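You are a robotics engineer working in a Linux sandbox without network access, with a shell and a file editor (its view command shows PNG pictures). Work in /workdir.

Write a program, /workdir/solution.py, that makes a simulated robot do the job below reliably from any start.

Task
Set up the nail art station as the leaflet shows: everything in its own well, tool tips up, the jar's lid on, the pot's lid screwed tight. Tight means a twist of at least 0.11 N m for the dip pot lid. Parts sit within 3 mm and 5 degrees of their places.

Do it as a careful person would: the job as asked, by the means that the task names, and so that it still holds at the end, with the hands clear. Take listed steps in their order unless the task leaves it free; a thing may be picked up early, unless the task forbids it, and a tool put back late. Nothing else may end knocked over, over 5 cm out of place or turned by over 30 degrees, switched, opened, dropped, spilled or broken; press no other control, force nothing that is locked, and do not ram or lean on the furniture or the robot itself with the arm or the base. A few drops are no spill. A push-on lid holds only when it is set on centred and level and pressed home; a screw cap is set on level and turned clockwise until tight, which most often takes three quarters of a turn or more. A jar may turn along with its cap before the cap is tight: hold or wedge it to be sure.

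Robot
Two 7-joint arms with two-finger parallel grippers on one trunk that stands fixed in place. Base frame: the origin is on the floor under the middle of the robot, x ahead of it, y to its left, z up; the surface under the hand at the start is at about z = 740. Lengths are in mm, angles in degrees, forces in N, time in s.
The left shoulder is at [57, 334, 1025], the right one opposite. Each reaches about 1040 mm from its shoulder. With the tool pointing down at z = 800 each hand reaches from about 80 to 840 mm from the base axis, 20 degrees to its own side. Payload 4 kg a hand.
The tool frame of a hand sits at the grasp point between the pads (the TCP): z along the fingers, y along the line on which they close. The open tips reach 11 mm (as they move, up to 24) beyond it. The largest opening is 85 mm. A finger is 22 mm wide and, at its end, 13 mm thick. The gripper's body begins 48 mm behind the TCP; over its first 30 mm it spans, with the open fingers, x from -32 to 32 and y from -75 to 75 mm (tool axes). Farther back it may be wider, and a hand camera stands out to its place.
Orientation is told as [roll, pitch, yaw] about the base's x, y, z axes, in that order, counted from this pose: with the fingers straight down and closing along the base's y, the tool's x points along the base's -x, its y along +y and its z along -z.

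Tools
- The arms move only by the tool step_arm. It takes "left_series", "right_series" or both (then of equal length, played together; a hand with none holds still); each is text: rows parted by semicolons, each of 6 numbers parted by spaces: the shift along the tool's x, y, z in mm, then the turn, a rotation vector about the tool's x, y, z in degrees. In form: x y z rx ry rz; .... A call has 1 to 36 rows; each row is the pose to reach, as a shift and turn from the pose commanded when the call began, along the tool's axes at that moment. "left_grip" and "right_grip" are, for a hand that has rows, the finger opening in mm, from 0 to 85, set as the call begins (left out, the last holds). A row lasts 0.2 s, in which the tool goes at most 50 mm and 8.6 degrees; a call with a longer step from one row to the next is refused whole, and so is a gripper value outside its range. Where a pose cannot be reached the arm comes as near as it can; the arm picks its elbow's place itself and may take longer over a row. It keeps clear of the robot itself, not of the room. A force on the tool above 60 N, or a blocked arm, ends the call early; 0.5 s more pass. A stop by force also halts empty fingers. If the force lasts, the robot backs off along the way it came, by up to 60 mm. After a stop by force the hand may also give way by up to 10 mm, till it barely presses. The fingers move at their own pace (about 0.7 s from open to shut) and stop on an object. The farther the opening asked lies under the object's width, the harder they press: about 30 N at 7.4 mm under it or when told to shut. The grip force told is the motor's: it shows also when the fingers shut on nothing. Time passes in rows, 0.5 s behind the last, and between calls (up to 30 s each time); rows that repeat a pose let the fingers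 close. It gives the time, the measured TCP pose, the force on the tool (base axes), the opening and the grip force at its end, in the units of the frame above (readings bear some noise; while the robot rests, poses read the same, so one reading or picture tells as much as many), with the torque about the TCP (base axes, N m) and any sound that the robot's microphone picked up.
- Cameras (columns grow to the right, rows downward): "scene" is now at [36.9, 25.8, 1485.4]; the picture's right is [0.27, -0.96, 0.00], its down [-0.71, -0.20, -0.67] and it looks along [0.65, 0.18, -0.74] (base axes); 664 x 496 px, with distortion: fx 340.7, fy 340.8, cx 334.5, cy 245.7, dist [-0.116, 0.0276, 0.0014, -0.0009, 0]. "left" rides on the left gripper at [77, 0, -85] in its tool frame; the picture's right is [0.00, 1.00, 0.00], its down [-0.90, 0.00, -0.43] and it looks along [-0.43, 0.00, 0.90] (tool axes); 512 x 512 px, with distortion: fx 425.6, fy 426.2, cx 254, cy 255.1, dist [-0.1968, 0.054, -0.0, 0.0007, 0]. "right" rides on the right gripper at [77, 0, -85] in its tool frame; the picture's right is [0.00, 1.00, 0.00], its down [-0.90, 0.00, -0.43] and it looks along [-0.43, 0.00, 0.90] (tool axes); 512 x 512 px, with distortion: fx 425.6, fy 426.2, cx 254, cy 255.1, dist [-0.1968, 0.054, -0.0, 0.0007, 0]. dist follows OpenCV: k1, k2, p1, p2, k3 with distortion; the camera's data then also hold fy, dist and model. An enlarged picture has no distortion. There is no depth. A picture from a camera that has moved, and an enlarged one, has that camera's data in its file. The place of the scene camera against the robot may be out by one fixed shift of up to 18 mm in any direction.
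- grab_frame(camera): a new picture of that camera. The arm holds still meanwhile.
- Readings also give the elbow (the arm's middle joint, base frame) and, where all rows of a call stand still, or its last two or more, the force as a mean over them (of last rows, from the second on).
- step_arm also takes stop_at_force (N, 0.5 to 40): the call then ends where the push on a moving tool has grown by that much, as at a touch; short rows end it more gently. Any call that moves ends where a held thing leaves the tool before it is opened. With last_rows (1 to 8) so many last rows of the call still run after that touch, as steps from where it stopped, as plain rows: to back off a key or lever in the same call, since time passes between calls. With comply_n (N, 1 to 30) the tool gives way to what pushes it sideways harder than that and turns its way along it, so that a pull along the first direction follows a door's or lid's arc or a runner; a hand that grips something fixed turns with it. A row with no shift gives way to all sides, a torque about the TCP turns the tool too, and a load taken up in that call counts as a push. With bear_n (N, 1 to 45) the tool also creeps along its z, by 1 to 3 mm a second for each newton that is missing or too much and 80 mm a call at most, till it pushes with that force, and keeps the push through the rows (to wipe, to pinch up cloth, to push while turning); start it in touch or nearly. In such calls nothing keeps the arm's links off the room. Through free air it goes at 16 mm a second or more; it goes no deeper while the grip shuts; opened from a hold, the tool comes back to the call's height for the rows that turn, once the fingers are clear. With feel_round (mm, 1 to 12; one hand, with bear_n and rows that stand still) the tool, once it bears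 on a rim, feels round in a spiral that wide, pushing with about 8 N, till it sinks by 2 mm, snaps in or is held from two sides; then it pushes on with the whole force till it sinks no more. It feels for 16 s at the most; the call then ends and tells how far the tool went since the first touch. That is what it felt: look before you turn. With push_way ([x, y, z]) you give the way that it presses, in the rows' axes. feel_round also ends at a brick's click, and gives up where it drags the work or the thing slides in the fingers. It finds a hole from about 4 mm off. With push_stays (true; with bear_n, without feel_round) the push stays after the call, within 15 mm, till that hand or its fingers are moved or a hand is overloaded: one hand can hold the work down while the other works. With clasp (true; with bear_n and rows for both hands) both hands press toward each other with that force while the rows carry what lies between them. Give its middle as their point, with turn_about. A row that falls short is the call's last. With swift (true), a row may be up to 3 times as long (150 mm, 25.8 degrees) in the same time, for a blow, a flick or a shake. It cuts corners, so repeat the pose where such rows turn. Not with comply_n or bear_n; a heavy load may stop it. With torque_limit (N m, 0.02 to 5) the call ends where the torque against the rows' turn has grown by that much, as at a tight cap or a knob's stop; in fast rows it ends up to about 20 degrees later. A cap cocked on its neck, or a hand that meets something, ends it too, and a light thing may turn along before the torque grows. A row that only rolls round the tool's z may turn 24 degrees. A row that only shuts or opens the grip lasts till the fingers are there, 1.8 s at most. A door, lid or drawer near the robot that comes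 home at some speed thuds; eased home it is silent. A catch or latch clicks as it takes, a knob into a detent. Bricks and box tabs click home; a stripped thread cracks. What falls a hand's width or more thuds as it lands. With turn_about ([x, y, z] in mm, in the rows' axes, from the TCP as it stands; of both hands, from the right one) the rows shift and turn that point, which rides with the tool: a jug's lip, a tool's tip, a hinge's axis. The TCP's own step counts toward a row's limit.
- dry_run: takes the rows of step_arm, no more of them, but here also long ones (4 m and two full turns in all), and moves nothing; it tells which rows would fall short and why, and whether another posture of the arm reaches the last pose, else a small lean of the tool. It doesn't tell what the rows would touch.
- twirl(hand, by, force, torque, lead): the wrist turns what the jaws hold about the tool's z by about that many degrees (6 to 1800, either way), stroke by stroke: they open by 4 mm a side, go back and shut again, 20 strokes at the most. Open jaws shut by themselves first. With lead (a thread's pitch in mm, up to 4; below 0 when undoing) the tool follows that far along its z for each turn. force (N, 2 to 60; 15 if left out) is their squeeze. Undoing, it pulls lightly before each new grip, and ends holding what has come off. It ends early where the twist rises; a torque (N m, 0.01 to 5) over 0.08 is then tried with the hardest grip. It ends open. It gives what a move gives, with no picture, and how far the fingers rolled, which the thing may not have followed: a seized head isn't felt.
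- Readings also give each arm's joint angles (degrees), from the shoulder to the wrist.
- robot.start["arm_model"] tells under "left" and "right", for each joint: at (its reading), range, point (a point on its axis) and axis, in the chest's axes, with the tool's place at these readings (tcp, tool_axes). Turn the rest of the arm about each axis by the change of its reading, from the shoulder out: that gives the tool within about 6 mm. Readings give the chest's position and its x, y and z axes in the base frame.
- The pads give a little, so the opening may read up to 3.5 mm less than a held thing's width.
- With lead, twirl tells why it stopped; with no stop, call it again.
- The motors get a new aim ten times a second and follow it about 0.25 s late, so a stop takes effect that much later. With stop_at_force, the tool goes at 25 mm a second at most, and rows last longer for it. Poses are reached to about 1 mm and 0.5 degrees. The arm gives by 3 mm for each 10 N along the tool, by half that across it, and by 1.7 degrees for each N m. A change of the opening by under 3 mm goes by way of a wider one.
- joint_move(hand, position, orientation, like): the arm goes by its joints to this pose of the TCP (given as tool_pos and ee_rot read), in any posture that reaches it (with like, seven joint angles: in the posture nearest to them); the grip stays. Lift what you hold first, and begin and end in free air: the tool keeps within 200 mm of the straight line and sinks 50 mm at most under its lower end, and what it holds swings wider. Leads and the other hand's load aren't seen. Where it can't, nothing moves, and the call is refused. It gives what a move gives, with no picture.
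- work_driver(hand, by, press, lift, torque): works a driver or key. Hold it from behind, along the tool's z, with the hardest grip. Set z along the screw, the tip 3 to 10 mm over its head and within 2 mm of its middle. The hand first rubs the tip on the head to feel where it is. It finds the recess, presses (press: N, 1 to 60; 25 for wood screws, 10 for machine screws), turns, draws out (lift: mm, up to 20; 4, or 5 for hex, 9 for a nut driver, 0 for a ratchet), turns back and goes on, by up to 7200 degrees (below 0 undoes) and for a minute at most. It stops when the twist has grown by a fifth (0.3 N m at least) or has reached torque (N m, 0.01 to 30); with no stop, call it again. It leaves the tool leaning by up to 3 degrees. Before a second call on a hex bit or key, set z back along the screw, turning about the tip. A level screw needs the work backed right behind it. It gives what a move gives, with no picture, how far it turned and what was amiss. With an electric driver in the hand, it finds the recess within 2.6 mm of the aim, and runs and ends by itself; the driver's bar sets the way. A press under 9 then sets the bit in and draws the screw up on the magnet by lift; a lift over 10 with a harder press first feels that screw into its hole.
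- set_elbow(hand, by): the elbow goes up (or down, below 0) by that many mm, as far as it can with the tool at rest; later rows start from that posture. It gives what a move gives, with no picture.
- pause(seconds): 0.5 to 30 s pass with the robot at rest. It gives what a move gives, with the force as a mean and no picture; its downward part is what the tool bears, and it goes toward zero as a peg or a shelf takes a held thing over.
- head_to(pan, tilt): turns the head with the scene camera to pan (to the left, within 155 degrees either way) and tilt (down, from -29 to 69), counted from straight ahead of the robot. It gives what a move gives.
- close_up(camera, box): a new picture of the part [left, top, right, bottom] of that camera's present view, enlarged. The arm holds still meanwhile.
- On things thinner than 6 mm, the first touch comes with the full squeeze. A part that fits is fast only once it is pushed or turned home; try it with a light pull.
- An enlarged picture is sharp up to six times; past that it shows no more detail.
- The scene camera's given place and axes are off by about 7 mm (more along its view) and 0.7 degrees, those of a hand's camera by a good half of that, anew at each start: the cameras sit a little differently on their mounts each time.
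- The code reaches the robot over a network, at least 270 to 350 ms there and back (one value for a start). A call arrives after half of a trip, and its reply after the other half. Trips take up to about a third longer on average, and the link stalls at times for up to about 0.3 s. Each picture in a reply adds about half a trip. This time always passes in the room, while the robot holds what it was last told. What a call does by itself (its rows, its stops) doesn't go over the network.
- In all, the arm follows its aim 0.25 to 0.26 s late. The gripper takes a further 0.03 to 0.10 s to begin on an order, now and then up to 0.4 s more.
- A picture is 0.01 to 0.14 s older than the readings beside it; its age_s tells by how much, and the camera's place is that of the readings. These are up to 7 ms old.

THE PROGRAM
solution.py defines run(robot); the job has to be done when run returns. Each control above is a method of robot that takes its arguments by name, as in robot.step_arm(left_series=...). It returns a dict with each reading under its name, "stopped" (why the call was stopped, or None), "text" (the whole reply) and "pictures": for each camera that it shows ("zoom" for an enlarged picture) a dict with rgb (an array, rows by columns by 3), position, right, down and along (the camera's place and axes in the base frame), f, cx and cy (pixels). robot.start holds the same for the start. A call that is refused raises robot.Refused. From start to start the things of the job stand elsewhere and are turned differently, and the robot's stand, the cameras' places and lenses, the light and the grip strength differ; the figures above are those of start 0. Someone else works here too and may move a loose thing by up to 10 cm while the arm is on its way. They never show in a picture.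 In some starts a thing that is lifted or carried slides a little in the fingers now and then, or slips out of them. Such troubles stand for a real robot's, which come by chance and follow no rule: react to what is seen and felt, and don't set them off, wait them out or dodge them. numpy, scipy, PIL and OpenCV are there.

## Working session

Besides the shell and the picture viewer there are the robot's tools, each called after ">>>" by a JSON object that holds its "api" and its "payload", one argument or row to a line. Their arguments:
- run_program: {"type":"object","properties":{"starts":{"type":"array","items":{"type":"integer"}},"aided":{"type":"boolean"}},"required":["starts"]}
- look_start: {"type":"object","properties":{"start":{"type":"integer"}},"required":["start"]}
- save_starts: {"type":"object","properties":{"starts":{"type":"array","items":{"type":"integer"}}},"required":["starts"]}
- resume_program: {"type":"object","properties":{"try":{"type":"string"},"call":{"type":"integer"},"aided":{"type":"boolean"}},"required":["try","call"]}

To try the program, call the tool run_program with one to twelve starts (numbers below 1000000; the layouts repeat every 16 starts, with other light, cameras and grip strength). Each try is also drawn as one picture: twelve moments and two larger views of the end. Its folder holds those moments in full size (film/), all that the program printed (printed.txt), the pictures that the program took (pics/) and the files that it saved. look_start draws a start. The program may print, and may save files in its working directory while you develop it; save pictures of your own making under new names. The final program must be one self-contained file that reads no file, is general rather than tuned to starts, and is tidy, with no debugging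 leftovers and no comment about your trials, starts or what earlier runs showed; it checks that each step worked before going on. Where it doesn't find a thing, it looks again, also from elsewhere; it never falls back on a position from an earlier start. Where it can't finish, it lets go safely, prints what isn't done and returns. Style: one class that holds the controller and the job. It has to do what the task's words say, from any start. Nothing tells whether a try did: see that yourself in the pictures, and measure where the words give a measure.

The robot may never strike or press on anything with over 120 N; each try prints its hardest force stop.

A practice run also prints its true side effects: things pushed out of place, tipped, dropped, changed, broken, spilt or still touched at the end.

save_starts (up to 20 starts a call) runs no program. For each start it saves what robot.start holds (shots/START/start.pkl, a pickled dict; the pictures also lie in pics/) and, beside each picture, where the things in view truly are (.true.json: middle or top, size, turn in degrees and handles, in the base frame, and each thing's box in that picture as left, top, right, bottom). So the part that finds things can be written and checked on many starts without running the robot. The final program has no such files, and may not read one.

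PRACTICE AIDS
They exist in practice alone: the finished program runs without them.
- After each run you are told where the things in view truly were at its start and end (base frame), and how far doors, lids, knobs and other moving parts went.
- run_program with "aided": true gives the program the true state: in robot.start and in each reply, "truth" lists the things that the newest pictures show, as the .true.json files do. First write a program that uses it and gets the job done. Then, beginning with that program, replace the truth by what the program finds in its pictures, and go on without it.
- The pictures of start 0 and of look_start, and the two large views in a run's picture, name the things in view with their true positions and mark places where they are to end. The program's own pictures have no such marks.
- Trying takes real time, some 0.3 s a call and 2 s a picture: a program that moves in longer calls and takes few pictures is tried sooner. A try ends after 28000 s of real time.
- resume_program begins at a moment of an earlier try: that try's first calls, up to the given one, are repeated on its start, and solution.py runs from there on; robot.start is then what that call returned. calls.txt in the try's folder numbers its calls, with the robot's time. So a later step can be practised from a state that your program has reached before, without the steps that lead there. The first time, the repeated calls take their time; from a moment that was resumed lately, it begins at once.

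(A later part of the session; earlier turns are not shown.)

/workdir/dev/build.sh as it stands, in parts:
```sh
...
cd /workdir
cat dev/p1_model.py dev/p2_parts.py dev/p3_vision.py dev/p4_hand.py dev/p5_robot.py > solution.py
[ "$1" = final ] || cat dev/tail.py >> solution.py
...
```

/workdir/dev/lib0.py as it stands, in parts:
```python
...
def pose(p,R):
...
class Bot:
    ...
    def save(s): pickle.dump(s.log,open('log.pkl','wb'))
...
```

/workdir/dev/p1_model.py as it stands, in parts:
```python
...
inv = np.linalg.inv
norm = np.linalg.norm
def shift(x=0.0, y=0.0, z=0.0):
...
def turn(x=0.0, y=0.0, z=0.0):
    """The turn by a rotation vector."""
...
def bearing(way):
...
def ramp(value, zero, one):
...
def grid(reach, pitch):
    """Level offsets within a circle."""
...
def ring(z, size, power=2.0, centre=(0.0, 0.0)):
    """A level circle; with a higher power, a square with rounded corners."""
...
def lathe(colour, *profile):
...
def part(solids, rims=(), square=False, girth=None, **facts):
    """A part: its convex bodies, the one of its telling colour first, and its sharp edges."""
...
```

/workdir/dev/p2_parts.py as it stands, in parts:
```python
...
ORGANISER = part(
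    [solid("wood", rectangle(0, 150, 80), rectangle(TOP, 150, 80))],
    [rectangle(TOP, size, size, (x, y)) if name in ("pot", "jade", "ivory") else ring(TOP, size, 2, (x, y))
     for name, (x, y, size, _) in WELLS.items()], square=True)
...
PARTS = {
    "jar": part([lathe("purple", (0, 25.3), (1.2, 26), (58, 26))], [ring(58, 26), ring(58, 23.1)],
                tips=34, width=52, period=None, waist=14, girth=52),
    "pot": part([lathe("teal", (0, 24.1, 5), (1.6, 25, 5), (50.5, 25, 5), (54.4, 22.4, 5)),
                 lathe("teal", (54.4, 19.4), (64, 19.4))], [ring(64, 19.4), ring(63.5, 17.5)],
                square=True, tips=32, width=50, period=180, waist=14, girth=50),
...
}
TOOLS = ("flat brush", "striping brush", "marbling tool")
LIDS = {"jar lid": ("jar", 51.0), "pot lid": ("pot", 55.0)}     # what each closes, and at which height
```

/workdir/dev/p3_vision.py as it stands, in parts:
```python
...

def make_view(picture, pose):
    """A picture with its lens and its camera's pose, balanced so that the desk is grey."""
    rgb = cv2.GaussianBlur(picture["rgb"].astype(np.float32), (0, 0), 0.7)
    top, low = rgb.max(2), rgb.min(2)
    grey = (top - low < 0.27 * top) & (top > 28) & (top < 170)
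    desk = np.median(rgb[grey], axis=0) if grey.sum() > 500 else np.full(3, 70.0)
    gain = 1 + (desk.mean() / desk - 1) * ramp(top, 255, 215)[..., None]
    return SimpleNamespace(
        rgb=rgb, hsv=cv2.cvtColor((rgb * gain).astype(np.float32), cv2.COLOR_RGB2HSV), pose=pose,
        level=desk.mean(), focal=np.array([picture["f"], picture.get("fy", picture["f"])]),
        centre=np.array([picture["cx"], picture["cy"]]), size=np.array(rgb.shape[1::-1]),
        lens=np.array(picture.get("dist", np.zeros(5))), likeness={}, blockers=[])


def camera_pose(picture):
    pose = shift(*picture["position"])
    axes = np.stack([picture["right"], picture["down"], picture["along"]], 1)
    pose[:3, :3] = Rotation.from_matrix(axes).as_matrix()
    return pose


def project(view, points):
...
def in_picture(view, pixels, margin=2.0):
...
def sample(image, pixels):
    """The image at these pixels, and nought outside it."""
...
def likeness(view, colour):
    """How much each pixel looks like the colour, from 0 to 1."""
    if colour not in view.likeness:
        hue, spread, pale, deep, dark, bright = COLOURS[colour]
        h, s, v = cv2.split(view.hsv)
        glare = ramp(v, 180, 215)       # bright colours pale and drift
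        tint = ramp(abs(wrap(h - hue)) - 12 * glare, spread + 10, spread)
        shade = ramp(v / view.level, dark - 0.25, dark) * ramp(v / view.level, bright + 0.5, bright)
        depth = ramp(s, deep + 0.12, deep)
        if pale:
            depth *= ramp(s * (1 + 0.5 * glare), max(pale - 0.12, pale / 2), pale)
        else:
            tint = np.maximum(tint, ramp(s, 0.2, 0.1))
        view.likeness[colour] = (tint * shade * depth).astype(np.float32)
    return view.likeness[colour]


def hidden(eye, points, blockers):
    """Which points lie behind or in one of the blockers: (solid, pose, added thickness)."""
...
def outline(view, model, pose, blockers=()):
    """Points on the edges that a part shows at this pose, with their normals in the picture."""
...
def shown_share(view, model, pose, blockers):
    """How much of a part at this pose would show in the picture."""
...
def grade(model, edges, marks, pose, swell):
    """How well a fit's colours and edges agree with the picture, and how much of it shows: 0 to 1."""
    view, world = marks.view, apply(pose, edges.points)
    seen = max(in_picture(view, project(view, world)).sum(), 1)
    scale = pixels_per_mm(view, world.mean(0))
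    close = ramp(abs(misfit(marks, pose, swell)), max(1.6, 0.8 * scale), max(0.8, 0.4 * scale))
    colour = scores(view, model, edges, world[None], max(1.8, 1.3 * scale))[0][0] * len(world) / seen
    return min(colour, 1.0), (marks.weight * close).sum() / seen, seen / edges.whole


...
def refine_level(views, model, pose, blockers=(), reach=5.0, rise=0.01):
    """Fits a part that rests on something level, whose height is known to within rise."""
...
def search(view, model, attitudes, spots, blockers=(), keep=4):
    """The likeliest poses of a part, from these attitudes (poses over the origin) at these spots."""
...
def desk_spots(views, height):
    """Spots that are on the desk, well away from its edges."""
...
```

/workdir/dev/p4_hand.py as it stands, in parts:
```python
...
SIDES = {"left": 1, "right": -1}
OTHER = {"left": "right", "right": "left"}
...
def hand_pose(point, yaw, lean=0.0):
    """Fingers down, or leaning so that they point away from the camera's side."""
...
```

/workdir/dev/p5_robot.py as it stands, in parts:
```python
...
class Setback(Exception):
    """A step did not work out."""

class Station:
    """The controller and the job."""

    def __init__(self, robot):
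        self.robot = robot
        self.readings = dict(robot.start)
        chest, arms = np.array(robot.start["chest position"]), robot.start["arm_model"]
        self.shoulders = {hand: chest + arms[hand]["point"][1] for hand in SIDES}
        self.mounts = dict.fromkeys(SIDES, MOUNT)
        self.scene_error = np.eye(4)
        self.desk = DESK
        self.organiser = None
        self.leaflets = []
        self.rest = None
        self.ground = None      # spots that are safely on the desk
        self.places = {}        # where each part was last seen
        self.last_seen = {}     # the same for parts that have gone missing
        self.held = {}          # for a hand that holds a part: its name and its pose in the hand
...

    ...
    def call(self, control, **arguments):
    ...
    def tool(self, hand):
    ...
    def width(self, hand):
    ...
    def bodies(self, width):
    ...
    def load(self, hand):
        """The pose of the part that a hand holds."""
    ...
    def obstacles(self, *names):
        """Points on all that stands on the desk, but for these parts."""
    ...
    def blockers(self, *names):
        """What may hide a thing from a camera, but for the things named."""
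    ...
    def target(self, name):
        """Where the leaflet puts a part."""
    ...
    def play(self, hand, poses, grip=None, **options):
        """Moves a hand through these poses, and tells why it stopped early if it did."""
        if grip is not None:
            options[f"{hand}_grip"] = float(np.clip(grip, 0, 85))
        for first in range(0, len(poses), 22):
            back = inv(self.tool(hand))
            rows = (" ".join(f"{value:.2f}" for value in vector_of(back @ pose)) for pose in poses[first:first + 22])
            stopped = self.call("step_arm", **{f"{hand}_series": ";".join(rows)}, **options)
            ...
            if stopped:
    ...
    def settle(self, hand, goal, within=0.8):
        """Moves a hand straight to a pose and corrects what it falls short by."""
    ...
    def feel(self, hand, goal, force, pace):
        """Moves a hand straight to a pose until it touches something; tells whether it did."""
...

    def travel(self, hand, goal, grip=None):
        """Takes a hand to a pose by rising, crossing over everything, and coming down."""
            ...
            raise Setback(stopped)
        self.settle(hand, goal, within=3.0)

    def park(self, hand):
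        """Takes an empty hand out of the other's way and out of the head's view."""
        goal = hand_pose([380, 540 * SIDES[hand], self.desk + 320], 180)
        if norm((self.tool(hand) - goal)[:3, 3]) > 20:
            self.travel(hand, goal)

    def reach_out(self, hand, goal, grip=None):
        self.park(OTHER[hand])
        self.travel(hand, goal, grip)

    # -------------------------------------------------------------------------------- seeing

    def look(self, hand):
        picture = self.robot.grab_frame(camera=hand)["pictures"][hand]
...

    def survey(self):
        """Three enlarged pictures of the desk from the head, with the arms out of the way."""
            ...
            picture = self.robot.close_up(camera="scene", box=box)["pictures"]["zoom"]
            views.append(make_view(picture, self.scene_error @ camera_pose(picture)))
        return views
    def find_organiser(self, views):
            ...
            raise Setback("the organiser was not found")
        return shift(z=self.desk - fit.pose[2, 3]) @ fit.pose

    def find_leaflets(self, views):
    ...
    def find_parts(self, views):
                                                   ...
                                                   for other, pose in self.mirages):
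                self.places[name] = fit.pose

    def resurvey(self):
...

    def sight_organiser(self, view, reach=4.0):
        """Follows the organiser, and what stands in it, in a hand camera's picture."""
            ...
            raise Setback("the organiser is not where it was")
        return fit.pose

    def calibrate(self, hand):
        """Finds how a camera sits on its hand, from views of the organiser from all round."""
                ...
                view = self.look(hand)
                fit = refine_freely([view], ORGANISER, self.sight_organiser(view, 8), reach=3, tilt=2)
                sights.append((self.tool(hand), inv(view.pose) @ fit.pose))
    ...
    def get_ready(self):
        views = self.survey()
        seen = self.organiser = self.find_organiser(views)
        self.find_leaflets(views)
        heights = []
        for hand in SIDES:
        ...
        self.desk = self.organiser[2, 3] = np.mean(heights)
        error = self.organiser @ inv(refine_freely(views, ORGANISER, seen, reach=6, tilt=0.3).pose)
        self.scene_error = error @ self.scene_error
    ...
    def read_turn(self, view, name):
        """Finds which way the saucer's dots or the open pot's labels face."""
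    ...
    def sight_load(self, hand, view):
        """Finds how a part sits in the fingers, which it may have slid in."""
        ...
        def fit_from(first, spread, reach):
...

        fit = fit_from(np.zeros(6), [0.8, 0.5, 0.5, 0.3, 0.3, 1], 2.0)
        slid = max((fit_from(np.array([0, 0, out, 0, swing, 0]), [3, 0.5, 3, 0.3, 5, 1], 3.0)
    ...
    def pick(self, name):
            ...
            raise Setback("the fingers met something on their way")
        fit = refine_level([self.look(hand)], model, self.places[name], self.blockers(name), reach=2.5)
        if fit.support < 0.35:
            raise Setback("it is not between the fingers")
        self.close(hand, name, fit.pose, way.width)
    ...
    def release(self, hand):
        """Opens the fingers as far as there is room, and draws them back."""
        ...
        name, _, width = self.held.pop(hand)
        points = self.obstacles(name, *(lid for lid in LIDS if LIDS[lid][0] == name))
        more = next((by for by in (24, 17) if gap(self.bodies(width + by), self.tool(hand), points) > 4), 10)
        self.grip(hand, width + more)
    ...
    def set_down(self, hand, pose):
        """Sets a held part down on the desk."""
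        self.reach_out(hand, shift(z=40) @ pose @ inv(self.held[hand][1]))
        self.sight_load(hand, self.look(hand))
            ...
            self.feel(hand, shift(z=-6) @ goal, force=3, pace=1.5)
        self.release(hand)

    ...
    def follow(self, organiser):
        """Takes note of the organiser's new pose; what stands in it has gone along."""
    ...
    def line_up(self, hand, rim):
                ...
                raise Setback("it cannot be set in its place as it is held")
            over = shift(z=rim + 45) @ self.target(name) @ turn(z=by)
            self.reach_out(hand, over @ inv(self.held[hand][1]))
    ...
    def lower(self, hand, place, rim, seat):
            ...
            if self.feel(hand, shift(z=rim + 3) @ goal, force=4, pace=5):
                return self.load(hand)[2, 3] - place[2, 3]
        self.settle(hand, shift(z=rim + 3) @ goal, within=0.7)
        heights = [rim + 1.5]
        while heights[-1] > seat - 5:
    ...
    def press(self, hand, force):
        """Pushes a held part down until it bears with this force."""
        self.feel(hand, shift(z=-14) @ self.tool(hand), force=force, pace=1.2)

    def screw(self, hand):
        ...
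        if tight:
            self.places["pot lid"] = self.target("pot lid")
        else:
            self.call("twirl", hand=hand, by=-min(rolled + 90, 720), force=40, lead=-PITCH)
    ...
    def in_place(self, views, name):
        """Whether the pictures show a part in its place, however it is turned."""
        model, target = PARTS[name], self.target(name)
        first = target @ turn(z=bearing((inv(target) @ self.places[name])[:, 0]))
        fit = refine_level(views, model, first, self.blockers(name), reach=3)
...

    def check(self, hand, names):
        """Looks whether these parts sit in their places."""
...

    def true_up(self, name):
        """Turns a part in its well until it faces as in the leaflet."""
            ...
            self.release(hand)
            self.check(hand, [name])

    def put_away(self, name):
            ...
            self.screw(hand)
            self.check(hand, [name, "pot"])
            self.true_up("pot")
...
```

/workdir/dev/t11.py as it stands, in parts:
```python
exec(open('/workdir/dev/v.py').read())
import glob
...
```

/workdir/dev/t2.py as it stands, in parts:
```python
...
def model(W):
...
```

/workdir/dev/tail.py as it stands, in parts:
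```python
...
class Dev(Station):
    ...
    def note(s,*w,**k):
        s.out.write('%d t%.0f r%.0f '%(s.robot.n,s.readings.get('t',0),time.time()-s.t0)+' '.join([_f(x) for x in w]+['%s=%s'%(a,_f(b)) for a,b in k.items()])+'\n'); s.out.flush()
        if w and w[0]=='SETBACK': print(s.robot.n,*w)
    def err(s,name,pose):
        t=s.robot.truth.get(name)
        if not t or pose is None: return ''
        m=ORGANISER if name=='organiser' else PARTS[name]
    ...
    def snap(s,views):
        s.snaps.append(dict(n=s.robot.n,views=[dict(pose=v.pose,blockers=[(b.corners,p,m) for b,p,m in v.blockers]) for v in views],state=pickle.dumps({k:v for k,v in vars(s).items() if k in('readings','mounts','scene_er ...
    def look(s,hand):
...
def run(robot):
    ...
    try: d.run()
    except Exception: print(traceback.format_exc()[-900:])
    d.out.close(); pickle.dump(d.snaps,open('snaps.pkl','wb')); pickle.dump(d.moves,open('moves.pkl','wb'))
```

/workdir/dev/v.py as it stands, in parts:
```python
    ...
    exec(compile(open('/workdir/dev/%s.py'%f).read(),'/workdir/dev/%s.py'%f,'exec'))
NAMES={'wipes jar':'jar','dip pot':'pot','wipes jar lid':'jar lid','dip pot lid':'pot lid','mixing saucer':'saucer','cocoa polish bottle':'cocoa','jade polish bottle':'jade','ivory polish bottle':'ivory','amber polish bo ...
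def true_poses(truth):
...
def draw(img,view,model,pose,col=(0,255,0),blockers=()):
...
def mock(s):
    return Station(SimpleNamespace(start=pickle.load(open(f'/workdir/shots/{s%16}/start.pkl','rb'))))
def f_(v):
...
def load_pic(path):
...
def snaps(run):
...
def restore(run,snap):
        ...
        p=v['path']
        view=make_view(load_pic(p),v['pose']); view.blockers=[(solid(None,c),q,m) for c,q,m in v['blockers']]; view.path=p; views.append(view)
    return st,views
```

```bash
cd /workdir; grep '^   \. \(27[6-9]\|28[0-9]\|29[0-5]\) ' runs/011_start8/trace.txt | cut -c1-260; cat > dev/show.py <<'EOF'
# show.py run n,n,... [name ...]: pictures with model outlines
exec(open('/workdir/dev/v.py').read())
ims=[]
for arg in sys.argv[1:]:
    run,ns=arg.split(':'); ns=[int(n) for n in ns.split(',')]
    for s in snaps(run):
        if s['n'] in ns:
            st,vs=restore(run,s)
            for v in vs:
                im=load_pic(v.path)['rgb'].copy()
                if st.organiser is not None:
                    draw(im,v,ORGANISER,st.organiser,(0,255,255),st.blockers('organiser'))
                    for n,p in st.places.items(): draw(im,v,PARTS[n],p,(0,255,0),st.blockers(n))
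                    for h,(n,*_) in st.held.items(): draw(im,v,PARTS[n],st.load(h),(255,255,0),st.blockers(n))
                cv2.putText(im,'%s:%d'%(run,s['n']),(3,14),0,0.5,(255,255,0),1); c=np.zeros((512,max(512,im.shape[1]),3),np.uint8); c[:im.shape[0],:im.shape[1]]=im[:512]; ims.append(c)
W=max(i.shape[1] for i in ims); ims=[np.pad(i,((0,0),(0,W-i.shape[1]),(0,0))) for i in ims]
k=3 if len(ims)!=4 else 2
while len(ims)%k and len(ims)>k: ims.append(0*ims[0])
Image.fromarray(np.vstack([np.hstack(ims[i:i+k]) for i in range(0,len(ims),k)])).save('/tmp/a.png')
EOF
python3 dev/show.py 011_start2:10 011_start8:110,117,158,281 011_start1:120
```

```text
   . 276 t716 step l n13  -> [636.9, 60.5, 861.9] [0.0, 0.1, 120.2] w55.9 F[-0.2, 0.1, -1.5] M[0.06, -0.01, -0.03] j[11, 58, -36, 54, 32, 75, 18] 
   . 277 t717 step l n1  -> [638.4, 60.7, 851.0] [-0.2, 0.1, 119.8] w55.9 F[-0.2, 0.3, 0.0] M[-0.02, -0.01, 0.01] j[11, 59, -36, 55, 32, 74, 19] 
   . 279 t719 step l n3  -> [624.4, 66.5, 862.5] [0.2, 0.0, 119.3] w55.9 F[0.5, 0.6, -1.4] M[-0.01, 0.04, 0.01] j[10, 57, -37, 58, 31, 74, 18] 
   . 280 t720 step l n1  -> [624.6, 65.5, 843.9] [0.2, -0.1, 119.3] w55.9 F[-0.8, 0.1, 0.1] M[0.01, -0.03, -0.01] j[10, 58, -36, 59, 32, 72, 18] 
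   . 282 t722 step l n1  -> [624.9, 65.3, 830.3] [0.4, 0.4, 119.3] w55.9 F[-1.5, 0.4, 0.0] M[0.0, 0.02, 0.01] j[10, 59, -36, 61, 32, 69, 18] 
   . 283 t725 step l n6 {'stop_at_force': 4} -> [626.8, 66.1, 805.5] [0.2, 0.0, 119.3] w55.9 F[-0.1, 0.3, 0.5] M[0.01, -0.03, -0.02] j[10, 61, -36, 61, 34, 68, 17] stopped in row 6 (left hand): the force on the tool changed by as much as was asked; the command
   . 284 t726 step l n1  -> [625.2, 66.3, 808.7] [0.2, 0.0, 119.3] w55.9 F[-0.5, 0.4, 0.4] M[0.0, -0.02, 0.01] j[10, 60, -36, 61, 34, 68, 17] 
   . 285 t728 step l n10 {'stop_at_force': 4} -> [625.4, 66.2, 805.5] [0.2, 0.0, 119.3] w55.9 F[0.4, 0.1, 1.3] M[0.0, -0.02, -0.02] j[10, 61, -36, 61, 34, 67, 17] stopped in row 5 (left hand): the force on the tool changed by as much as was asked; the commande
   . 286 t729 step l n1  -> [625.3, 66.1, 808.6] [0.4, 0.4, 119.3] w55.9 F[-0.4, -0.4, -0.7] M[0.01, -0.02, -0.03] j[10, 60, -36, 62, 33, 67, 17] 
   . 287 t731 step l n10 {'stop_at_force': 4} -> [625.7, 65.9, 805.6] [0.4, 0.4, 119.3] w55.9 F[0.0, -0.3, -0.1] M[0.01, -0.01, 0.02] j[10, 61, -36, 62, 33, 67, 17] stopped in row 5 (left hand): the force on the tool changed by as much as was asked; the comman
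   . 288 t733 step l n6  -> [625.3, 64.7, 867.6] [0.1, 0.0, 119.3] w55.9 F[0.2, 0.2, -0.9] M[0.01, -0.05, 0.02] j[10, 57, -37, 58, 31, 74, 19] 
   . 289 t734 step l n1  -> [625.8, 66.2, 851.3] [0.6, -0.1, 119.3] w55.9 F[0.0, -0.9, -1.4] M[-0.01, 0.01, 0.05] j[10, 58, -36, 58, 31, 73, 19] 
   . 291 t736 step l n2  -> [623.5, 67.0, 838.0] [0.1, 10.3, 119.1] w55.9 F[-0.4, -0.6, -0.5] M[-0.05, -0.02, 0.02] j[3, 54, -39, 73, 31, 55, 18] 
   . 292 t738 step l n6 {'stop_at_force': 4} -> [624.5, 67.4, 812.4] [0.6, 10.0, 119.2] w55.9 F[-0.8, -0.4, 0.3] M[0.0, 0.0, 0.04] j[3, 56, -38, 73, 32, 53, 18] 
   . 293 t740 step l n1  -> [623.7, 66.3, 812.1] [0.3, 10.1, 119.5] w55.9 F[0.0, 0.6, -0.5] M[0.01, -0.01, -0.02] j[3, 56, -38, 74, 32, 52, 17] 
   . 294 t742 step l n10 {'stop_at_force': 4} -> [623.2, 65.0, 801.7] [0.3, 10.2, 119.5] w55.9 F[0.3, 0.3, 0.1] M[-0.04, 0.01, 0.03] j[4, 57, -37, 74, 32, 51, 17] stopped in row 10 (left hand): the force on the tool changed by as much as was asked; the command
   . 295 t744 step l n1 {'left_grip': 79.9} -> [623.6, 65.8, 801.7] [0.3, 10.2, 119.5] w79.9 F[-0.2, 0.1, -0.6] M[0.02, -0.01, 0.02] j[4, 57, -37, 74, 32, 51, 17] 
```

View /tmp/a.png

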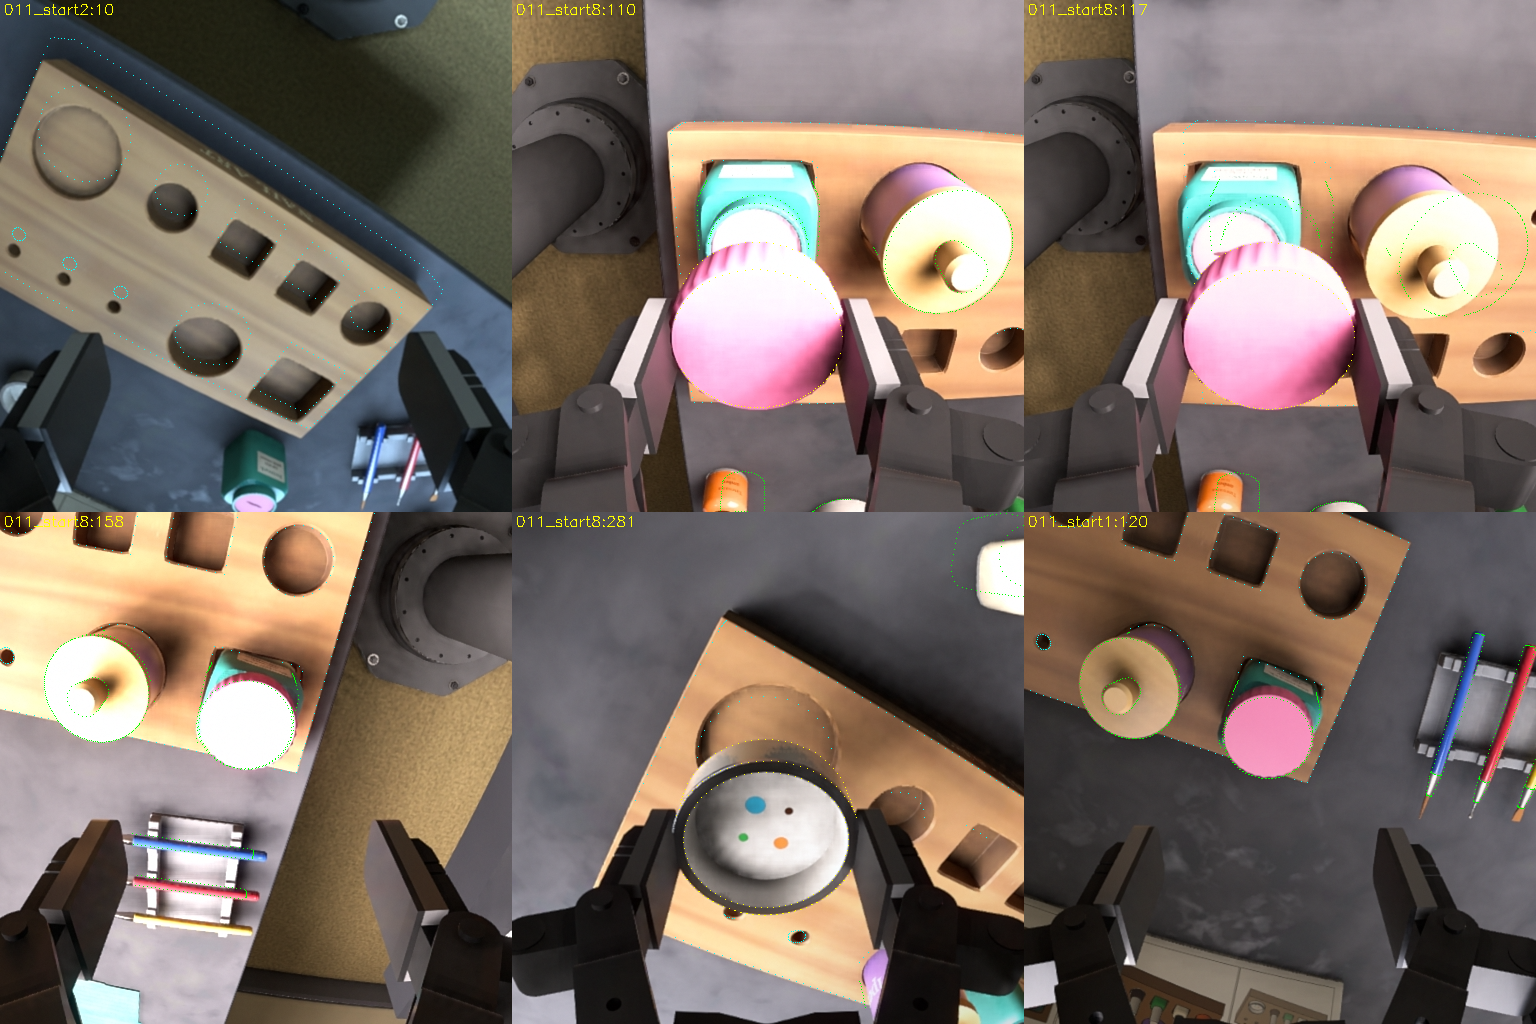

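```bash
cd /workdir; grep '^   \. \(25[6-9]\|26[0-7]\) ' runs/011_start8/trace.txt | cut -c1-200; grep '^   \. \(13[2-9]\) ' runs/011_start1/trace.txt | cut -c1-200; cat > dev/t13.py <<'EOF'
exec(open('/workdir/dev/v.py').read())
for run in ('011_start8','011_start1'):
  out=[]
  for s in snaps(run):
    if len(s['views'])==1 and s['n']>31 and s['n']<170:
        st,(v,)=restore(run,s); b=st.blockers('organiser')
        f=refine_level([v],ORGANISER,st.organiser,b,rise=1); e=outline(v,ORGANISER,f.pose,b)
        out.append('%d:%.2f/%.2f/%d z%.1f'%(s['n'],f.support,shown_share(v,ORGANISER,f.pose,b),e.whole,f.pose[2,3]-740))
  print(out)
EOF
python3 dev/t13.py
```

```text
   . 257 t677 step r n5 {'right_grip': 85.0} -> [516.5, -332.1, 967.8] [0.4, 15.0, 84.1] w85.2 F[-0.3, 0.3, 0.2] M[0.0, 0.0, 0.04] j[-131, -60, -83, 87, -47, 89, -54] 
   . 259 t683 step r n22 {'right_grip': 85.0} -> [673.9, -427.0, 969.1] [0.3, 15.2, -116.3] w85.2 F[-0.3, 0.2, 0.3] M[0.0, 0.01, 0.02] j[-175, -55, -116, 56, -62, 96, 106] 
   . 260 t684 step r n3 {'right_grip': 85.0} -> [682.0, -430.4, 967.2] [-0.1, 15.1, -108.1] w85.2 F[-0.2, -0.2, -0.7] M[0.02, -0.03, -0.01] j[-175, -68, -86, 48, -90, 114, 114] 
   . 261 t686 step r n2  -> [682.9, -430.2, 967.3] [0.1, 14.6, -107.6] w85.2 F[-0.1, -0.7, -0.4] M[-0.02, 0.01, 0.0] j[-175, -68, -85, 48, -90, 114, 114] 
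   . 262 t686 step r n2  -> [682.9, -430.3, 967.1] [0.1, 14.6, -107.1] w85.2 F[1.4, -0.1, 0.4] M[0.01, 0.03, 0.01] j[-176, -68, -86, 48, -90, 114, 114] 
   . 263 t688 step r n2  -> [682.8, -428.9, 967.0] [0.6, 14.8, -106.4] w85.2 F[0.3, 0.9, -0.5] M[0.01, -0.01, 0.0] j[-175, -68, -85, 49, -90, 114, 115] 
   . 264 t689 step r n2  -> [682.8, -429.1, 967.1] [0.6, 14.8, -106.0] w85.2 F[0.2, 0.3, 0.7] M[-0.01, 0.02, 0.04] j[-175, -68, -86, 48, -90, 114, 116] 
   . 265 t693 step r n11  -> [380.1, -539.7, 1060.9] [-0.1, 0.0, -180.0] w85.2 F[0.0, 0.1, -1.1] M[0.04, 0.01, -0.02] j[-163, -44, -76, 91, -43, 100, 84] 
   . 266 t698 step l n19 {'left_grip': 76.0} -> [500.1, -158.1, 873.6] [0.2, 0.2, 150.2] w76.3 F[0.6, 0.5, -0.6] M[0.0, 0.01, 0.03] j[38, 60, -30, 47, 26, 79, -30] 
   . 267 t700 step l n1  -> [501.9, -159.5, 869.7] [-0.2, -0.1, 149.6] w76.3 F[-0.4, -0.5, 0.3] M[0.03, 0.01, 0.0] j[38, 60, -30, 45, 26, 79, -29] 
   . 132 t308 step r n1 {'right_grip': 85.0} -> [381.6, -538.9, 1058.4] [0.3, 0.1, -180.0] w85.2 F[0.1, -0.1, 0.0] M[0.02, 0.04, 0.0] j[-13, 10, 24, 93, -4, 77, 38] 
   . 133 t310 step r n4  -> [381.9, -537.3, 1159.1] [0.3, 0.2, -180.0] w85.2 F[-0.8, -0.3, 0.6] M[-0.01, 0.01, 0.02] j[-13, 9, 24, 76, -4, 95, 37] 
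   . 134 t311 step r n3  -> [380.1, -538.8, 1058.8] [0.0, -0.3, -179.9] w85.2 F[1.1, -0.2, -0.1] M[-0.02, -0.01, -0.05] j[-14, 11, 24, 93, -4, 78, 38] 
   . 135 t316 step l n22  -> [612.2, 38.6, 857.4] [0.2, -0.3, 22.7] w46.8 F[0.0, -0.4, -0.6] M[0.01, -0.03, -0.03] j[12, 58, -42, 58, 36, 74, 110] 
   . 136 t318 step l n3  -> [630.3, 20.1, 856.3] [0.1, -0.6, 0.0] w46.8 F[0.5, -0.1, -1.3] M[-0.03, -0.01, -0.01] j[13, 62, -45, 51, 40, 78, 132] 
   . 137 t319 step l n3  -> [630.6, 19.6, 818.2] [-0.3, -0.9, 0.1] w46.8 F[-7.0, 3.4, 19.0] M[0.11, 0.12, -0.07] j[12, 65, -46, 54, 43, 74, 130] 
   . 138 t320 step l n1  -> [631.7, 19.6, 814.0] [-0.1, -0.7, -0.2] w46.8 F[-4.8, 3.6, 30.7] M[0.19, 0.11, -0.01] j[13, 66, -46, 53, 43, 74, 131] 
   . 139 t321 step l n1  -> [631.9, 19.4, 813.7] [0.1, -0.9, -0.2] w46.8 F[-6.0, 4.2, 41.7] M[0.25, 0.17, -0.07] j[13, 66, -46, 54, 43, 74, 131] 
['34:0.00/0.00/482 z-0.1', '38:0.00/0.00/482 z-0.1', '40:0.00/0.00/482 z-0.1', '44:0.77/0.32/468 z-0.2', '52:0.88/0.62/468 z-0.5', '54:0.77/0.35/482 z-1.3', '57:0.16/0.14/482 z-0.3', '59:0.00/0.04/482 z-0.1', '63:0.89/0.29/468 z0.1', '70:0.95/0.34/468 z-0.1', '72:0.00/0.00/482 z-0.1', '75:0.00/0.00/482 z-0.1', '77:0.00/0.00/482 z-0.1', '80:0.90/0.47/468 z-0.1', '88:0.90/0.56/468 z0.1', '91:0.00/0.00/482 z-0.1', '94:0.00/0.00/482 z-0.1', '96:0.00/0.00/482 z-0.1', '99:0.55/0.22/482 z0.0', '110:0.46/0.19/482 z-0.7', '117:0.28/0.18/482 z-0.6', '119:0.39/0.17/482 z-0.3', '131:0.00/0.05/482 z-0.1', '138:0.05/0.11/482 z-0.0', '141:0.00/0.04/482 z-0.1', '143:0.00/0.02/451 z-0.1', '146:0.35/0.22/482 z-0.1', '148:0.61/0.25/482 z-0.0', '158:0.86/0.32/468 z0.1', '161:0.92/0.34/468 z0.0', '168:0.41/0.49/482 z-0.1']
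['36:0.00/0.00/482 z-0.1', '40:0.00/0.00/482 z-0.1', '42:0.00/0.00/482 z-0.1', '47:0.92/0.44/482 z-0.3', '54:0.94/0.74/482 z0.0', '57:0.84/0.36/482 z-2.2', '60:0.23/0.16/482 z-0.9', '62:0.00/0.06/482 z-0.0', '67:0.91/0.31/468 z-0.2', '75:0.92/0.37/468 z0.2', '78:0.00/0.00/482 z-0.1', '82:0.00/0.00/482 z-0.1', '84:0.00/0.00/482 z-0.1', '87:0.95/0.48/482 z-0.1', '95:0.96/0.67/482 z-0.3', '98:0.00/0.01/482 z-0.1', '102:0.00/0.00/482 z-0.1', '104:0.00/0.00/482 z-0.1', '108:0.82/0.29/482 z-0.3', '120:0.86/0.39/468 z0.5', '123:0.94/0.38/468 z-0.3', '126:0.87/0.29/468 z-0.3', '128:0.55/0.22/468 z0.0', '131:0.57/0.22/482 z-1.0']
```

```bash
cd /workdir; python3 - <<'EOF'
import pickle,numpy as np,glob
for s in range(16):
    st=pickle.load(open(f'shots/{s}/start.pkl','rb')); print(s,np.round(st['left_joint angles']).astype(int).tolist(),np.round(st['right_joint angles']).astype(int).tolist())
print(st['arm_model']['left']['range'],st['arm_model']['right']['range'])
for r in ['010_start1','011_start3','011_start8']:
    m=pickle.load(open(f'runs/{r}/moves.pkl','rb'))
    for h in ('left','right'):
        J=np.array([x[4][h+'_joint angles'] for x in m]); E=np.array([x[4][h+'_elbow'] for x in m]); n=np.array([x[0] for x in m])
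        f=abs(J[:,0])>90
        print(r,h,J.min(0).round(),J.max(0).round(),'elbow z',E[:,2].min(),'flips at',n[1:][f[1:]!=f[:-1]])
EOF
grep '^   \. \(17[0-9]\|18[0-9]\) ' runs/011_start8/trace.txt | grep 'step r' | sed 's/ w[0-9].*j\[/ j[/' | cut -c1-130
```

```text
0 [-38, 36, -77, 92, 35, 81, 138] [1, 32, -37, 74, 19, 80, 143]
1 [-8, 22, -30, 84, 11, 77, 157] [13, 21, -25, 77, 9, 84, 142]
2 [-4, 31, -40, 77, 19, 79, 144] [-29, 30, -65, 82, 27, 85, 144]
3 [11, 23, -29, 82, 11, 78, 139] [-27, 32, -66, 82, 29, 84, 141]
4 [14, 18, 35, 79, -10, 86, -160] [47, 25, 0, 86, 0, 70, 132]
5 [37, 34, 61, 85, -30, 79, -154] [16, 22, -23, 76, 9, 84, 141]
6 [-35, 30, -68, 91, 28, 78, 144] [8, 35, -33, 69, 18, 82, 141]
7 [-29, 38, -74, 88, 37, 82, 134] [-16, 32, -52, 84, 25, 76, 142]
8 [29, 30, 43, 83, -21, 75, -164] [-7, 32, -46, 77, 22, 81, 142]
9 [25, 22, 46, 86, -16, 78, -158] [13, 36, -27, 68, 16, 79, 141]
10 [-34, 28, -65, 89, 26, 80, 147] [-8, 31, -45, 76, 21, 82, 144]
11 [-1, 18, -36, 85, 10, 81, 145] [-23, 33, -61, 86, 29, 78, 140]
12 [-18, 23, -40, 89, 15, 74, 155] [-4, 33, -41, 80, 22, 75, 142]
13 [-9, 32, -48, 77, 24, 81, 141] [-21, 34, -62, 83, 30, 81, 139]
14 [38, 25, 66, 87, -23, 82, -151] [-16, 24, 29, 76, -11, 83, -136]
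15 [-10, 26, -36, 88, 16, 72, 152] [-13, 16, -47, 85, 12, 84, 146]
[[-175.0, 175.0], [-126.0, 126.0], [-175.0, 175.0], [2.0, 145.0], [-175.0, 175.0], [-117.0, 117.0], [-175.0, 175.0]] [[-175.0, 175.0], [-126.0, 126.0], [-175.0, 175.0], [2.0, 145.0], [-175.0, 175.0], [-117.0, 117.0], [-175.0, 175.0]]
010_start1 left [ -86.   10. -108.   35.  -25.   22. -116.] [ 56.  71.  18. 131.  56. 100. 107.] elbow z 1163.7 flips at []
010_start1 right [-20.   9. -28.  54. -74.  26. -94.] [ 62.  55.  64. 126.  17.  90. 142.] elbow z 1266.0 flips at []
011_start3 left [-25.   8. -33.  70.  -8.  34. -99.] [ 52.  51.  22. 119.  16.  96.  90.] elbow z 1289.3 flips at []
011_start3 right [ -54.   10.  -66.   51.  -10.   35. -107.] [ 54.  62.  12. 118.  36.  84. 141.] elbow z 1221.4 flips at []
011_start8 left [ -97.    7.  -79.   30.  -53.   22. -130.] [ 63.  65.  40. 124.  34.  96. 113.] elbow z 1208.7 flips at [231 233]
011_start8 right [-176.  -82. -145.   30.  -90.   39. -122.] [ 68.  58.  44. 120.  31. 114. 142.] elbow z 1073.0 flips at [240]
   . 176 t454 step r n19 {'right_grip': 85.0} -> [372.4, -74.9, 967.4] [-0.4, 14.9, -42.7] j[28, 21, -1, 98, -15, 67, 115] 
   . 178 t457 step r n5 {'right_grip': 85.0} -> [545.9, -76.9, 968.4] [0.2, 15.4, -56.5] j[21, 38, 4, 68, -18, 78, 110] 
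   . 180 t462 step r n17  -> [379.1, -540.5, 1061.5] [0.1, 0.1, 179.9] j[2, 12, 44, 93, -8, 78, 43] 
   . 188 t483 step r n10 {'right_grip': 85.0} -> [302.5, -167.9, 967.2] [-0.1, 15.1, 114.0] j[54, 7, 7, 117, 15, 63, -121] 
```

```bash
cd /workdir; cat > dev/ed.py <<'EOF'
class Ed:
    def __init__(s,name): s.p='/workdir/dev/'+name; s.s=open(s.p).read()
    def rep(s,old,new):
        assert s.s.count(old)==1,(s.s.count(old),old); s.s=s.s.replace(old,new)
    def cut(s,a,b,new):
        assert s.s.count(a)==1,(s.s.count(a),a); i=s.s.index(a); j=s.s.index(b,i+1); s.s=s.s[:i]+new+s.s[j:]
    def __enter__(s): return s
    def __exit__(s,t,*a):
        if t is None: open(s.p,'w').write(s.s)
EOF
python3 - <<'EOF'
exec(open('/workdir/dev/ed.py').read())
with Ed('p3_vision.py') as e:
    e.cut('def make_view','def camera_pose','''def make_view(picture, pose, ground):
    """A picture with its lens and its camera's pose, balanced so that the desk at these spots is grey."""
    rgb = cv2.GaussianBlur(picture["rgb"].astype(np.float32), (0, 0), 0.7)
    view = SimpleNamespace(
        rgb=rgb, pose=pose, focal=np.array([picture["f"], picture.get("fy", picture["f"])]),
        centre=np.array([picture["cx"], picture["cy"]]), size=np.array(rgb.shape[1::-1]),
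        lens=np.array(picture.get("dist", np.zeros(5))), likeness={}, blockers=[])
    pixels = project(view, ground)
    colours = sample(rgb, pixels[in_picture(view, pixels)])
    for colours, tint in ((colours, 0.45), (rgb.reshape(-1, 3), 0.27)):
        top = colours.max(1, initial=0)
        grey = colours[(top - colours.min(1, initial=255) < tint * top) & (top > 20) & (top < 215)]
        if len(grey) > 15:
            break
    desk = np.median(grey, axis=0) if len(grey) else np.full(3, 70.0)
    gain = 1 + (desk.mean() / desk - 1) * ramp(rgb.max(2), 255, 215)[..., None]
    view.hsv, view.level = cv2.cvtColor((rgb * gain).astype(np.float32), cv2.COLOR_RGB2HSV), min(desk.mean(), 130)
    return view


''')
    e.rep('''        view.likeness[colour] = (tint * shade * depth).astype(np.float32)''','''        burnt = 0.6 * ramp(view.rgb.min(2), 205, 235) * (dark >= 0.8)       # light colours burn out to white
        view.likeness[colour] = np.maximum(tint * shade * depth, burnt).astype(np.float32)''')
    e.rep('''    return min(colour, 1.0), (marks.weight * close).sum() / seen, seen / edges.whole''','''    return min(colour, 1.0), (marks.weight * close).sum() / seen, seen / min(edges.whole, 250)''')
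with Ed('p2_parts.py') as e:
    e.rep('''TOOLS = (''','''LABELS = [np.array([(-15, y, 26), (15, y, 26), (15, y, 48.5), (-15, y, 48.5)]) for y in (-25, 25)]
CLOSED_POT = part([PARTS["pot"].solids[0], lathe("pink", (55, 23.8), (67.3, 23.8), (69, 22.7))],
                  [ring(69, 22.7), *LABELS], square=True, tips=32, width=50, period=180, waist=14, girth=50)
TOOLS = (''')
with Ed('v.py') as e:
    e.rep("view=make_view(load_pic(p),v['pose']);","view=make_view(load_pic(p),v['pose'],st.bare_desk(v['pose']));")
    e.rep("return Station(SimpleNamespace(start=","return Station(SimpleNamespace(Refused=KeyError,start=")
with Ed('p5_robot.py') as e:
    i=e.s.index('class Station'); body=e.s[i:].replace('PARTS[','self.models['); e.s=e.s[:i]+body
    e.rep('''        self.places = {} ''','''        self.models = dict(PARTS)
        self.places = {} ''')
    e.rep('''        self.ground = None      # spots''','''        self.ground = np.zeros((0, 3))      # spots''')
    e.cut('    def park(','    def reach_out','''    def park(self, hand):
        """Takes a hand out of the other's way and out of the head's view, and untwists its arm."""
        side = SIDES[hand]
        goal = hand_pose([460, 560 * side, self.desk + 280], 180)
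        if norm((self.tool(hand) - goal)[:3, 3]) > 20:
            self.travel(hand, goal, within=8.0)
            swivel, pitch, twist = self.readings[f"{hand}_joint angles"][:3]
            if (abs(swivel) > 80 or pitch < 0 or abs(twist) > 100) and hand not in self.held:
                self.call("joint_move", hand=hand, position=goal[:3, 3].tolist(), orientation=[0, 0, 180],
                          like=[15 * side, 25, -20 * side, 85, 10 * side, 75, -20 * side])

''')
    e.rep("def travel(self, hand, goal, grip=None):","def travel(self, hand, goal, grip=None, within=3.0):")
    e.rep("self.settle(hand, goal, within=3.0)","self.settle(hand, goal, within)")
    e.cut('    def look(','    def survey','''    def bare_desk(self, camera):
        """The spots on the desk that the organiser does not hide from a camera."""
        if self.organiser is None:
            return self.ground
        return self.ground[~hidden(camera[:3, 3], self.ground, [(ORGANISER.solids[0], self.organiser, 20)])]

    def look(self, hand):
        picture = self.robot.grab_frame(camera=hand)["pictures"][hand]
        pose = self.tool(hand) @ self.mounts[hand]
        view = make_view(picture, pose, self.bare_desk(pose))
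        view.blockers = [(body, self.tool(hand), 1.5) for body in self.bodies(self.width(hand))[:4]]
        view.blockers += [(body, self.tool(OTHER[hand]), 3.0) for body in self.bodies(self.width(OTHER[hand]))]
        return view

''')
    e.rep('''            views.append(make_view(picture, self.scene_error @ camera_pose(picture)))''','''            pose = self.scene_error @ camera_pose(picture)
            views.append(make_view(picture, pose, self.bare_desk(pose)))''')
    e.rep('''        return shift(z=self.desk - fit.pose[2, 3]) @ fit.pose
''','''        return fit.pose
''')
    e.rep('''        seen = self.organiser = self.find_organiser(views)
''','''        seen = self.organiser = self.find_organiser(views)
        self.ground = desk_spots(views, self.desk)
''')
    e.rep("reach=6, tilt=0.3","tilt=0.3")
    e.cut('    def sight_organiser','    def calibrate','''    def sight_organiser(self, view, rise=1.0):
        """The organiser's pose in a hand camera's picture, which may have it off in height by rise."""
        blockers = self.blockers("organiser")
        last = shift(z=self.desk - self.organiser[2, 3]) @ self.organiser
        fits = []
        for reach in (4, 10, 20):
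            fits.append(refine_level([view], ORGANISER, last, blockers, reach, rise))
            if fits[-1].support > 0.7:
                return fits[-1].pose
        attitudes = [turn(z=bearing(last[:, 0]) + yaw) for yaw in (-4, 0, 4)]
        for pose in search(view, ORGANISER, attitudes, last[:3, 3] + grid(45, 3), keep=3):
            fits.append(refine_level([view], ORGANISER, pose, blockers, rise=rise))
        fit = max(fits, key=lambda fit: fit.support)
        if fit.support < 0.5:
            raise Setback("the organiser is not where it was")
        return fit.pose

''')
    e.rep("self.sight_organiser(view, 8)","self.sight_organiser(view, rise=10)")
    e.rep("fit = fit_from(np.zeros(6), [0.8, 0.5, 0.5, 0.3, 0.3, 1], 2.0)","fit = fit_from(np.zeros(6), [0.8, 0.5, 0.8, 0.3, 0.3 if name in TOOLS else 1.5, 1], 2.0)")
    e.rep('''        points = self.obstacles(name, *(lid for lid in LIDS if LIDS[lid][0] == name))
''','''        points = self.obstacles(name)
''')
    e.cut('        self.reach_out(hand, shift(z=40) @ pose @ inv','        self.release(hand)','''        self.reach_out(hand, shift(z=85) @ pose @ inv(self.held[hand][1]))
        self.sight_load(hand, self.look(hand))
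        goal = pose @ inv(self.held[hand][1])
        self.settle(hand, shift(z=80) @ goal, within=3.0)
        if not self.feel(hand, shift(z=5) @ goal, force=3, pace=5):
            self.feel(hand, shift(z=-8) @ goal, force=2.5, pace=1)
''')
    e.rep("over = shift(z=rim + 45) @","over = shift(z=rim + (65 if name in LIDS else 45)) @")
    e.rep("self.blockers(name), reach=2.5)\n        if fit.support < 0.4:\n            raise Setback(f\"the {name} was not seen\")","self.blockers(name), 2.5, rise=0.5)\n        if fit.support < 0.4:\n            raise Setback(f\"the {name} was not seen\")")
    e.cut('        heights = [rim + 1.5]','        return self.load(hand)[2, 3] - place[2, 3]\n\n    def insert','''        heights = [rim + 2]
        while heights[-1] > seat - 4:
            heights.append(heights[-1] - (3.5 if seat + 5 < heights[-1] < rim - 3 else 0.8))
        start = shift(z=goal[2, 3] - self.tool(hand)[2, 3]) @ self.tool(hand)
        self.play(hand, [shift(z=height) @ start for height in heights], stop_at_force=2.5)
''')
    e.rep("for first in range(0, len(poses), 22):","for first in range(0, len(poses), 30):"); e.rep("poses[first:first + 22]","poses[first:first + 30]")
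    e.rep("shift(z=-14) @ self.tool(hand)","shift(z=-20) @ self.tool(hand)")
    e.rep('''            self.places["pot lid"] = self.target("pot lid")
''','''            self.models["pot"] = CLOSED_POT
            self.seated.add("pot lid")
            del self.places["pot lid"]
''')
    e.rep('''self.check(hand, [name, "pot"])''','''self.check(hand, "pot")''')
    e.s=e.s.replace("self.check(hand, [name])","self.check(hand, name)")
    e.cut('    def check(','    def true_up','''    def check(self, hand, name):
        """Looks whether a part sits in its place."""
        view = self.look(hand)
        self.follow(self.sight_organiser(view))
        if not self.in_place([view], name):
            self.seated.discard(name)
            raise Setback(f"the {name} does not sit in its place")
        self.seated.add(name)
        self.read_turn(view, name)

''')
    e.cut('        first = target @ turn(z=bearing((inv','            self.places[name] = fit.pose\n            return True','''        yaw, blockers = bearing((inv(target) @ self.places[name])[:, 0]), self.blockers(name)
        fit = max((refine_level(views, model, target @ turn(z=yaw + by), blockers, reach=3, rise=0.5)
                   for by in ((0, -6, 6) if model.square else (0,))), key=lambda fit: fit.support)
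        if fit.support > 0.4 and norm((fit.pose - target)[:2, 3]) < 3:
''')
with Ed('tail.py') as e:
    e.rep("'places','held','seated'","'places','held','models','seated'")
    e.rep("        if w and w[0]=='SETBACK': print(s.robot.n,*w)","        if w and w[0]=='SETBACK':\n            s.sb=getattr(s,'sb',0)+1\n            if s.sb<5: print(s.robot.n,*[x[:70] for x in w[1:-1]])\n            if s.sb>14: raise RuntimeError('too many')")
    e.rep("traceback.format_exc()[-900:]","traceback.format_exc()[-400:]")
EOF
cat > dev/t13.py <<'EOF'
exec(open('/workdir/dev/v.py').read())
for run,ns in (('011_start1',(120,123,126,128)),('011_start3',(131,133,137,139)),('011_start8',(158,161)),('010_start1',(126,))):
  for s in snaps(run):
    if s['n'] in ns:
        st,(v,)=restore(run,s); st.models['pot']=CLOSED_POT; st.places.pop('pot lid',None); b=st.blockers('pot')
        t=st.target('pot'); y=bearing((inv(t)@st.places['pot'])[:,0])
        fits=[refine_level([v],CLOSED_POT,t@turn(z=y+by),b,reach=3,rise=0.5) for by in (0,-6,6)]
        print(run,s['n'],s['truth']['pot']['yaw'],[(f_(f.pose)[-6:],round(float(f.support),2),round(float(f.score),2)) for f in fits])
run='011_start2'
for s in snaps(run):
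    if s['n'] in (10,17,26):
        st,(v,)=restore(run,s); print(f_(st.sight_organiser(v,10)))
EOF
python3 dev/t13.py
```

```text
011_start1 120 -91.0 [('@-90.3', 0.86, 0.75), ('@-90.4', 0.86, 0.75), ('@-80.3', 0.65, 0.54)]
011_start1 123 -91.0 [('@-90.8', 0.85, 0.77), ('@-90.9', 0.86, 0.77), ('@-89.6', 0.84, 0.77)]
011_start1 126 -91.0 [('@-90.8', 0.93, 0.87), ('@-90.8', 0.94, 0.87), ('@-83.6', 0.69, 0.71)]
011_start1 128 -91.0 [('@-89.8', 0.97, 0.83), ('@-89.9', 0.97, 0.83), ('@-75.3', 0.8, 0.48)]
011_start3 131 79.0 [(']@79.4', 0.88, 0.73), (']@78.9', 0.88, 0.73), (']@83.6', 0.77, 0.69)]
011_start3 133 79.0 [(']@80.5', 0.83, 0.79), (']@80.3', 0.83, 0.79), (']@80.9', 0.82, 0.79)]
011_start3 137 79.0 [(']@79.5', 0.85, 0.88), (']@79.5', 0.85, 0.88), (']@79.7', 0.85, 0.88)]
011_start3 139 79.0 [(']@79.8', 0.84, 0.87), (']@79.8', 0.83, 0.87), (']@79.8', 0.83, 0.87)]
011_start8 158 -6.0 [(']@-5.9', 0.75, 0.61), (']@-5.9', 0.75, 0.61), ('6]@5.3', 0.54, 0.31)]
011_start8 161 -6.0 [(']@-5.9', 0.74, 0.65), (']@-5.9', 0.74, 0.65), (']@-5.5', 0.73, 0.64)]
010_start1 126 90.0 [('@-90.3', 0.88, 0.77), ('@-90.3', 0.88, 0.77), ('@-86.2', 0.76, 0.74)]Traceback (most recent call last):
  File "/workdir/dev/t13.py", line 12, in <module>
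    st,(v,)=restore(run,s); print(f_(st.sight_organiser(v,10)))
            ~~~~~~~^^^^^^^
  File "<string>", line 41, in restore
  File "/workdir/dev/p5_robot.py", line 194, in bare_desk
    return self.ground[~hidden(camera[:3, 3], self.ground, [(ORGANISER.solids[0], self.organiser, 20)])]
                        ~~~~~~^^^^^^^^^^^^^^^^^^^^^^^^^^^^^^^^^^^^^^^^^^^^^^^^^^^^^^^^^^^^^^^^^^^^^^^^^
  File "/workdir/dev/p3_vision.py", line 92, in hidden
    covered = np.zeros(len(points), bool)
                       ~~~^^^^^^^^
TypeError: object of type 'NoneType' has no len()
```

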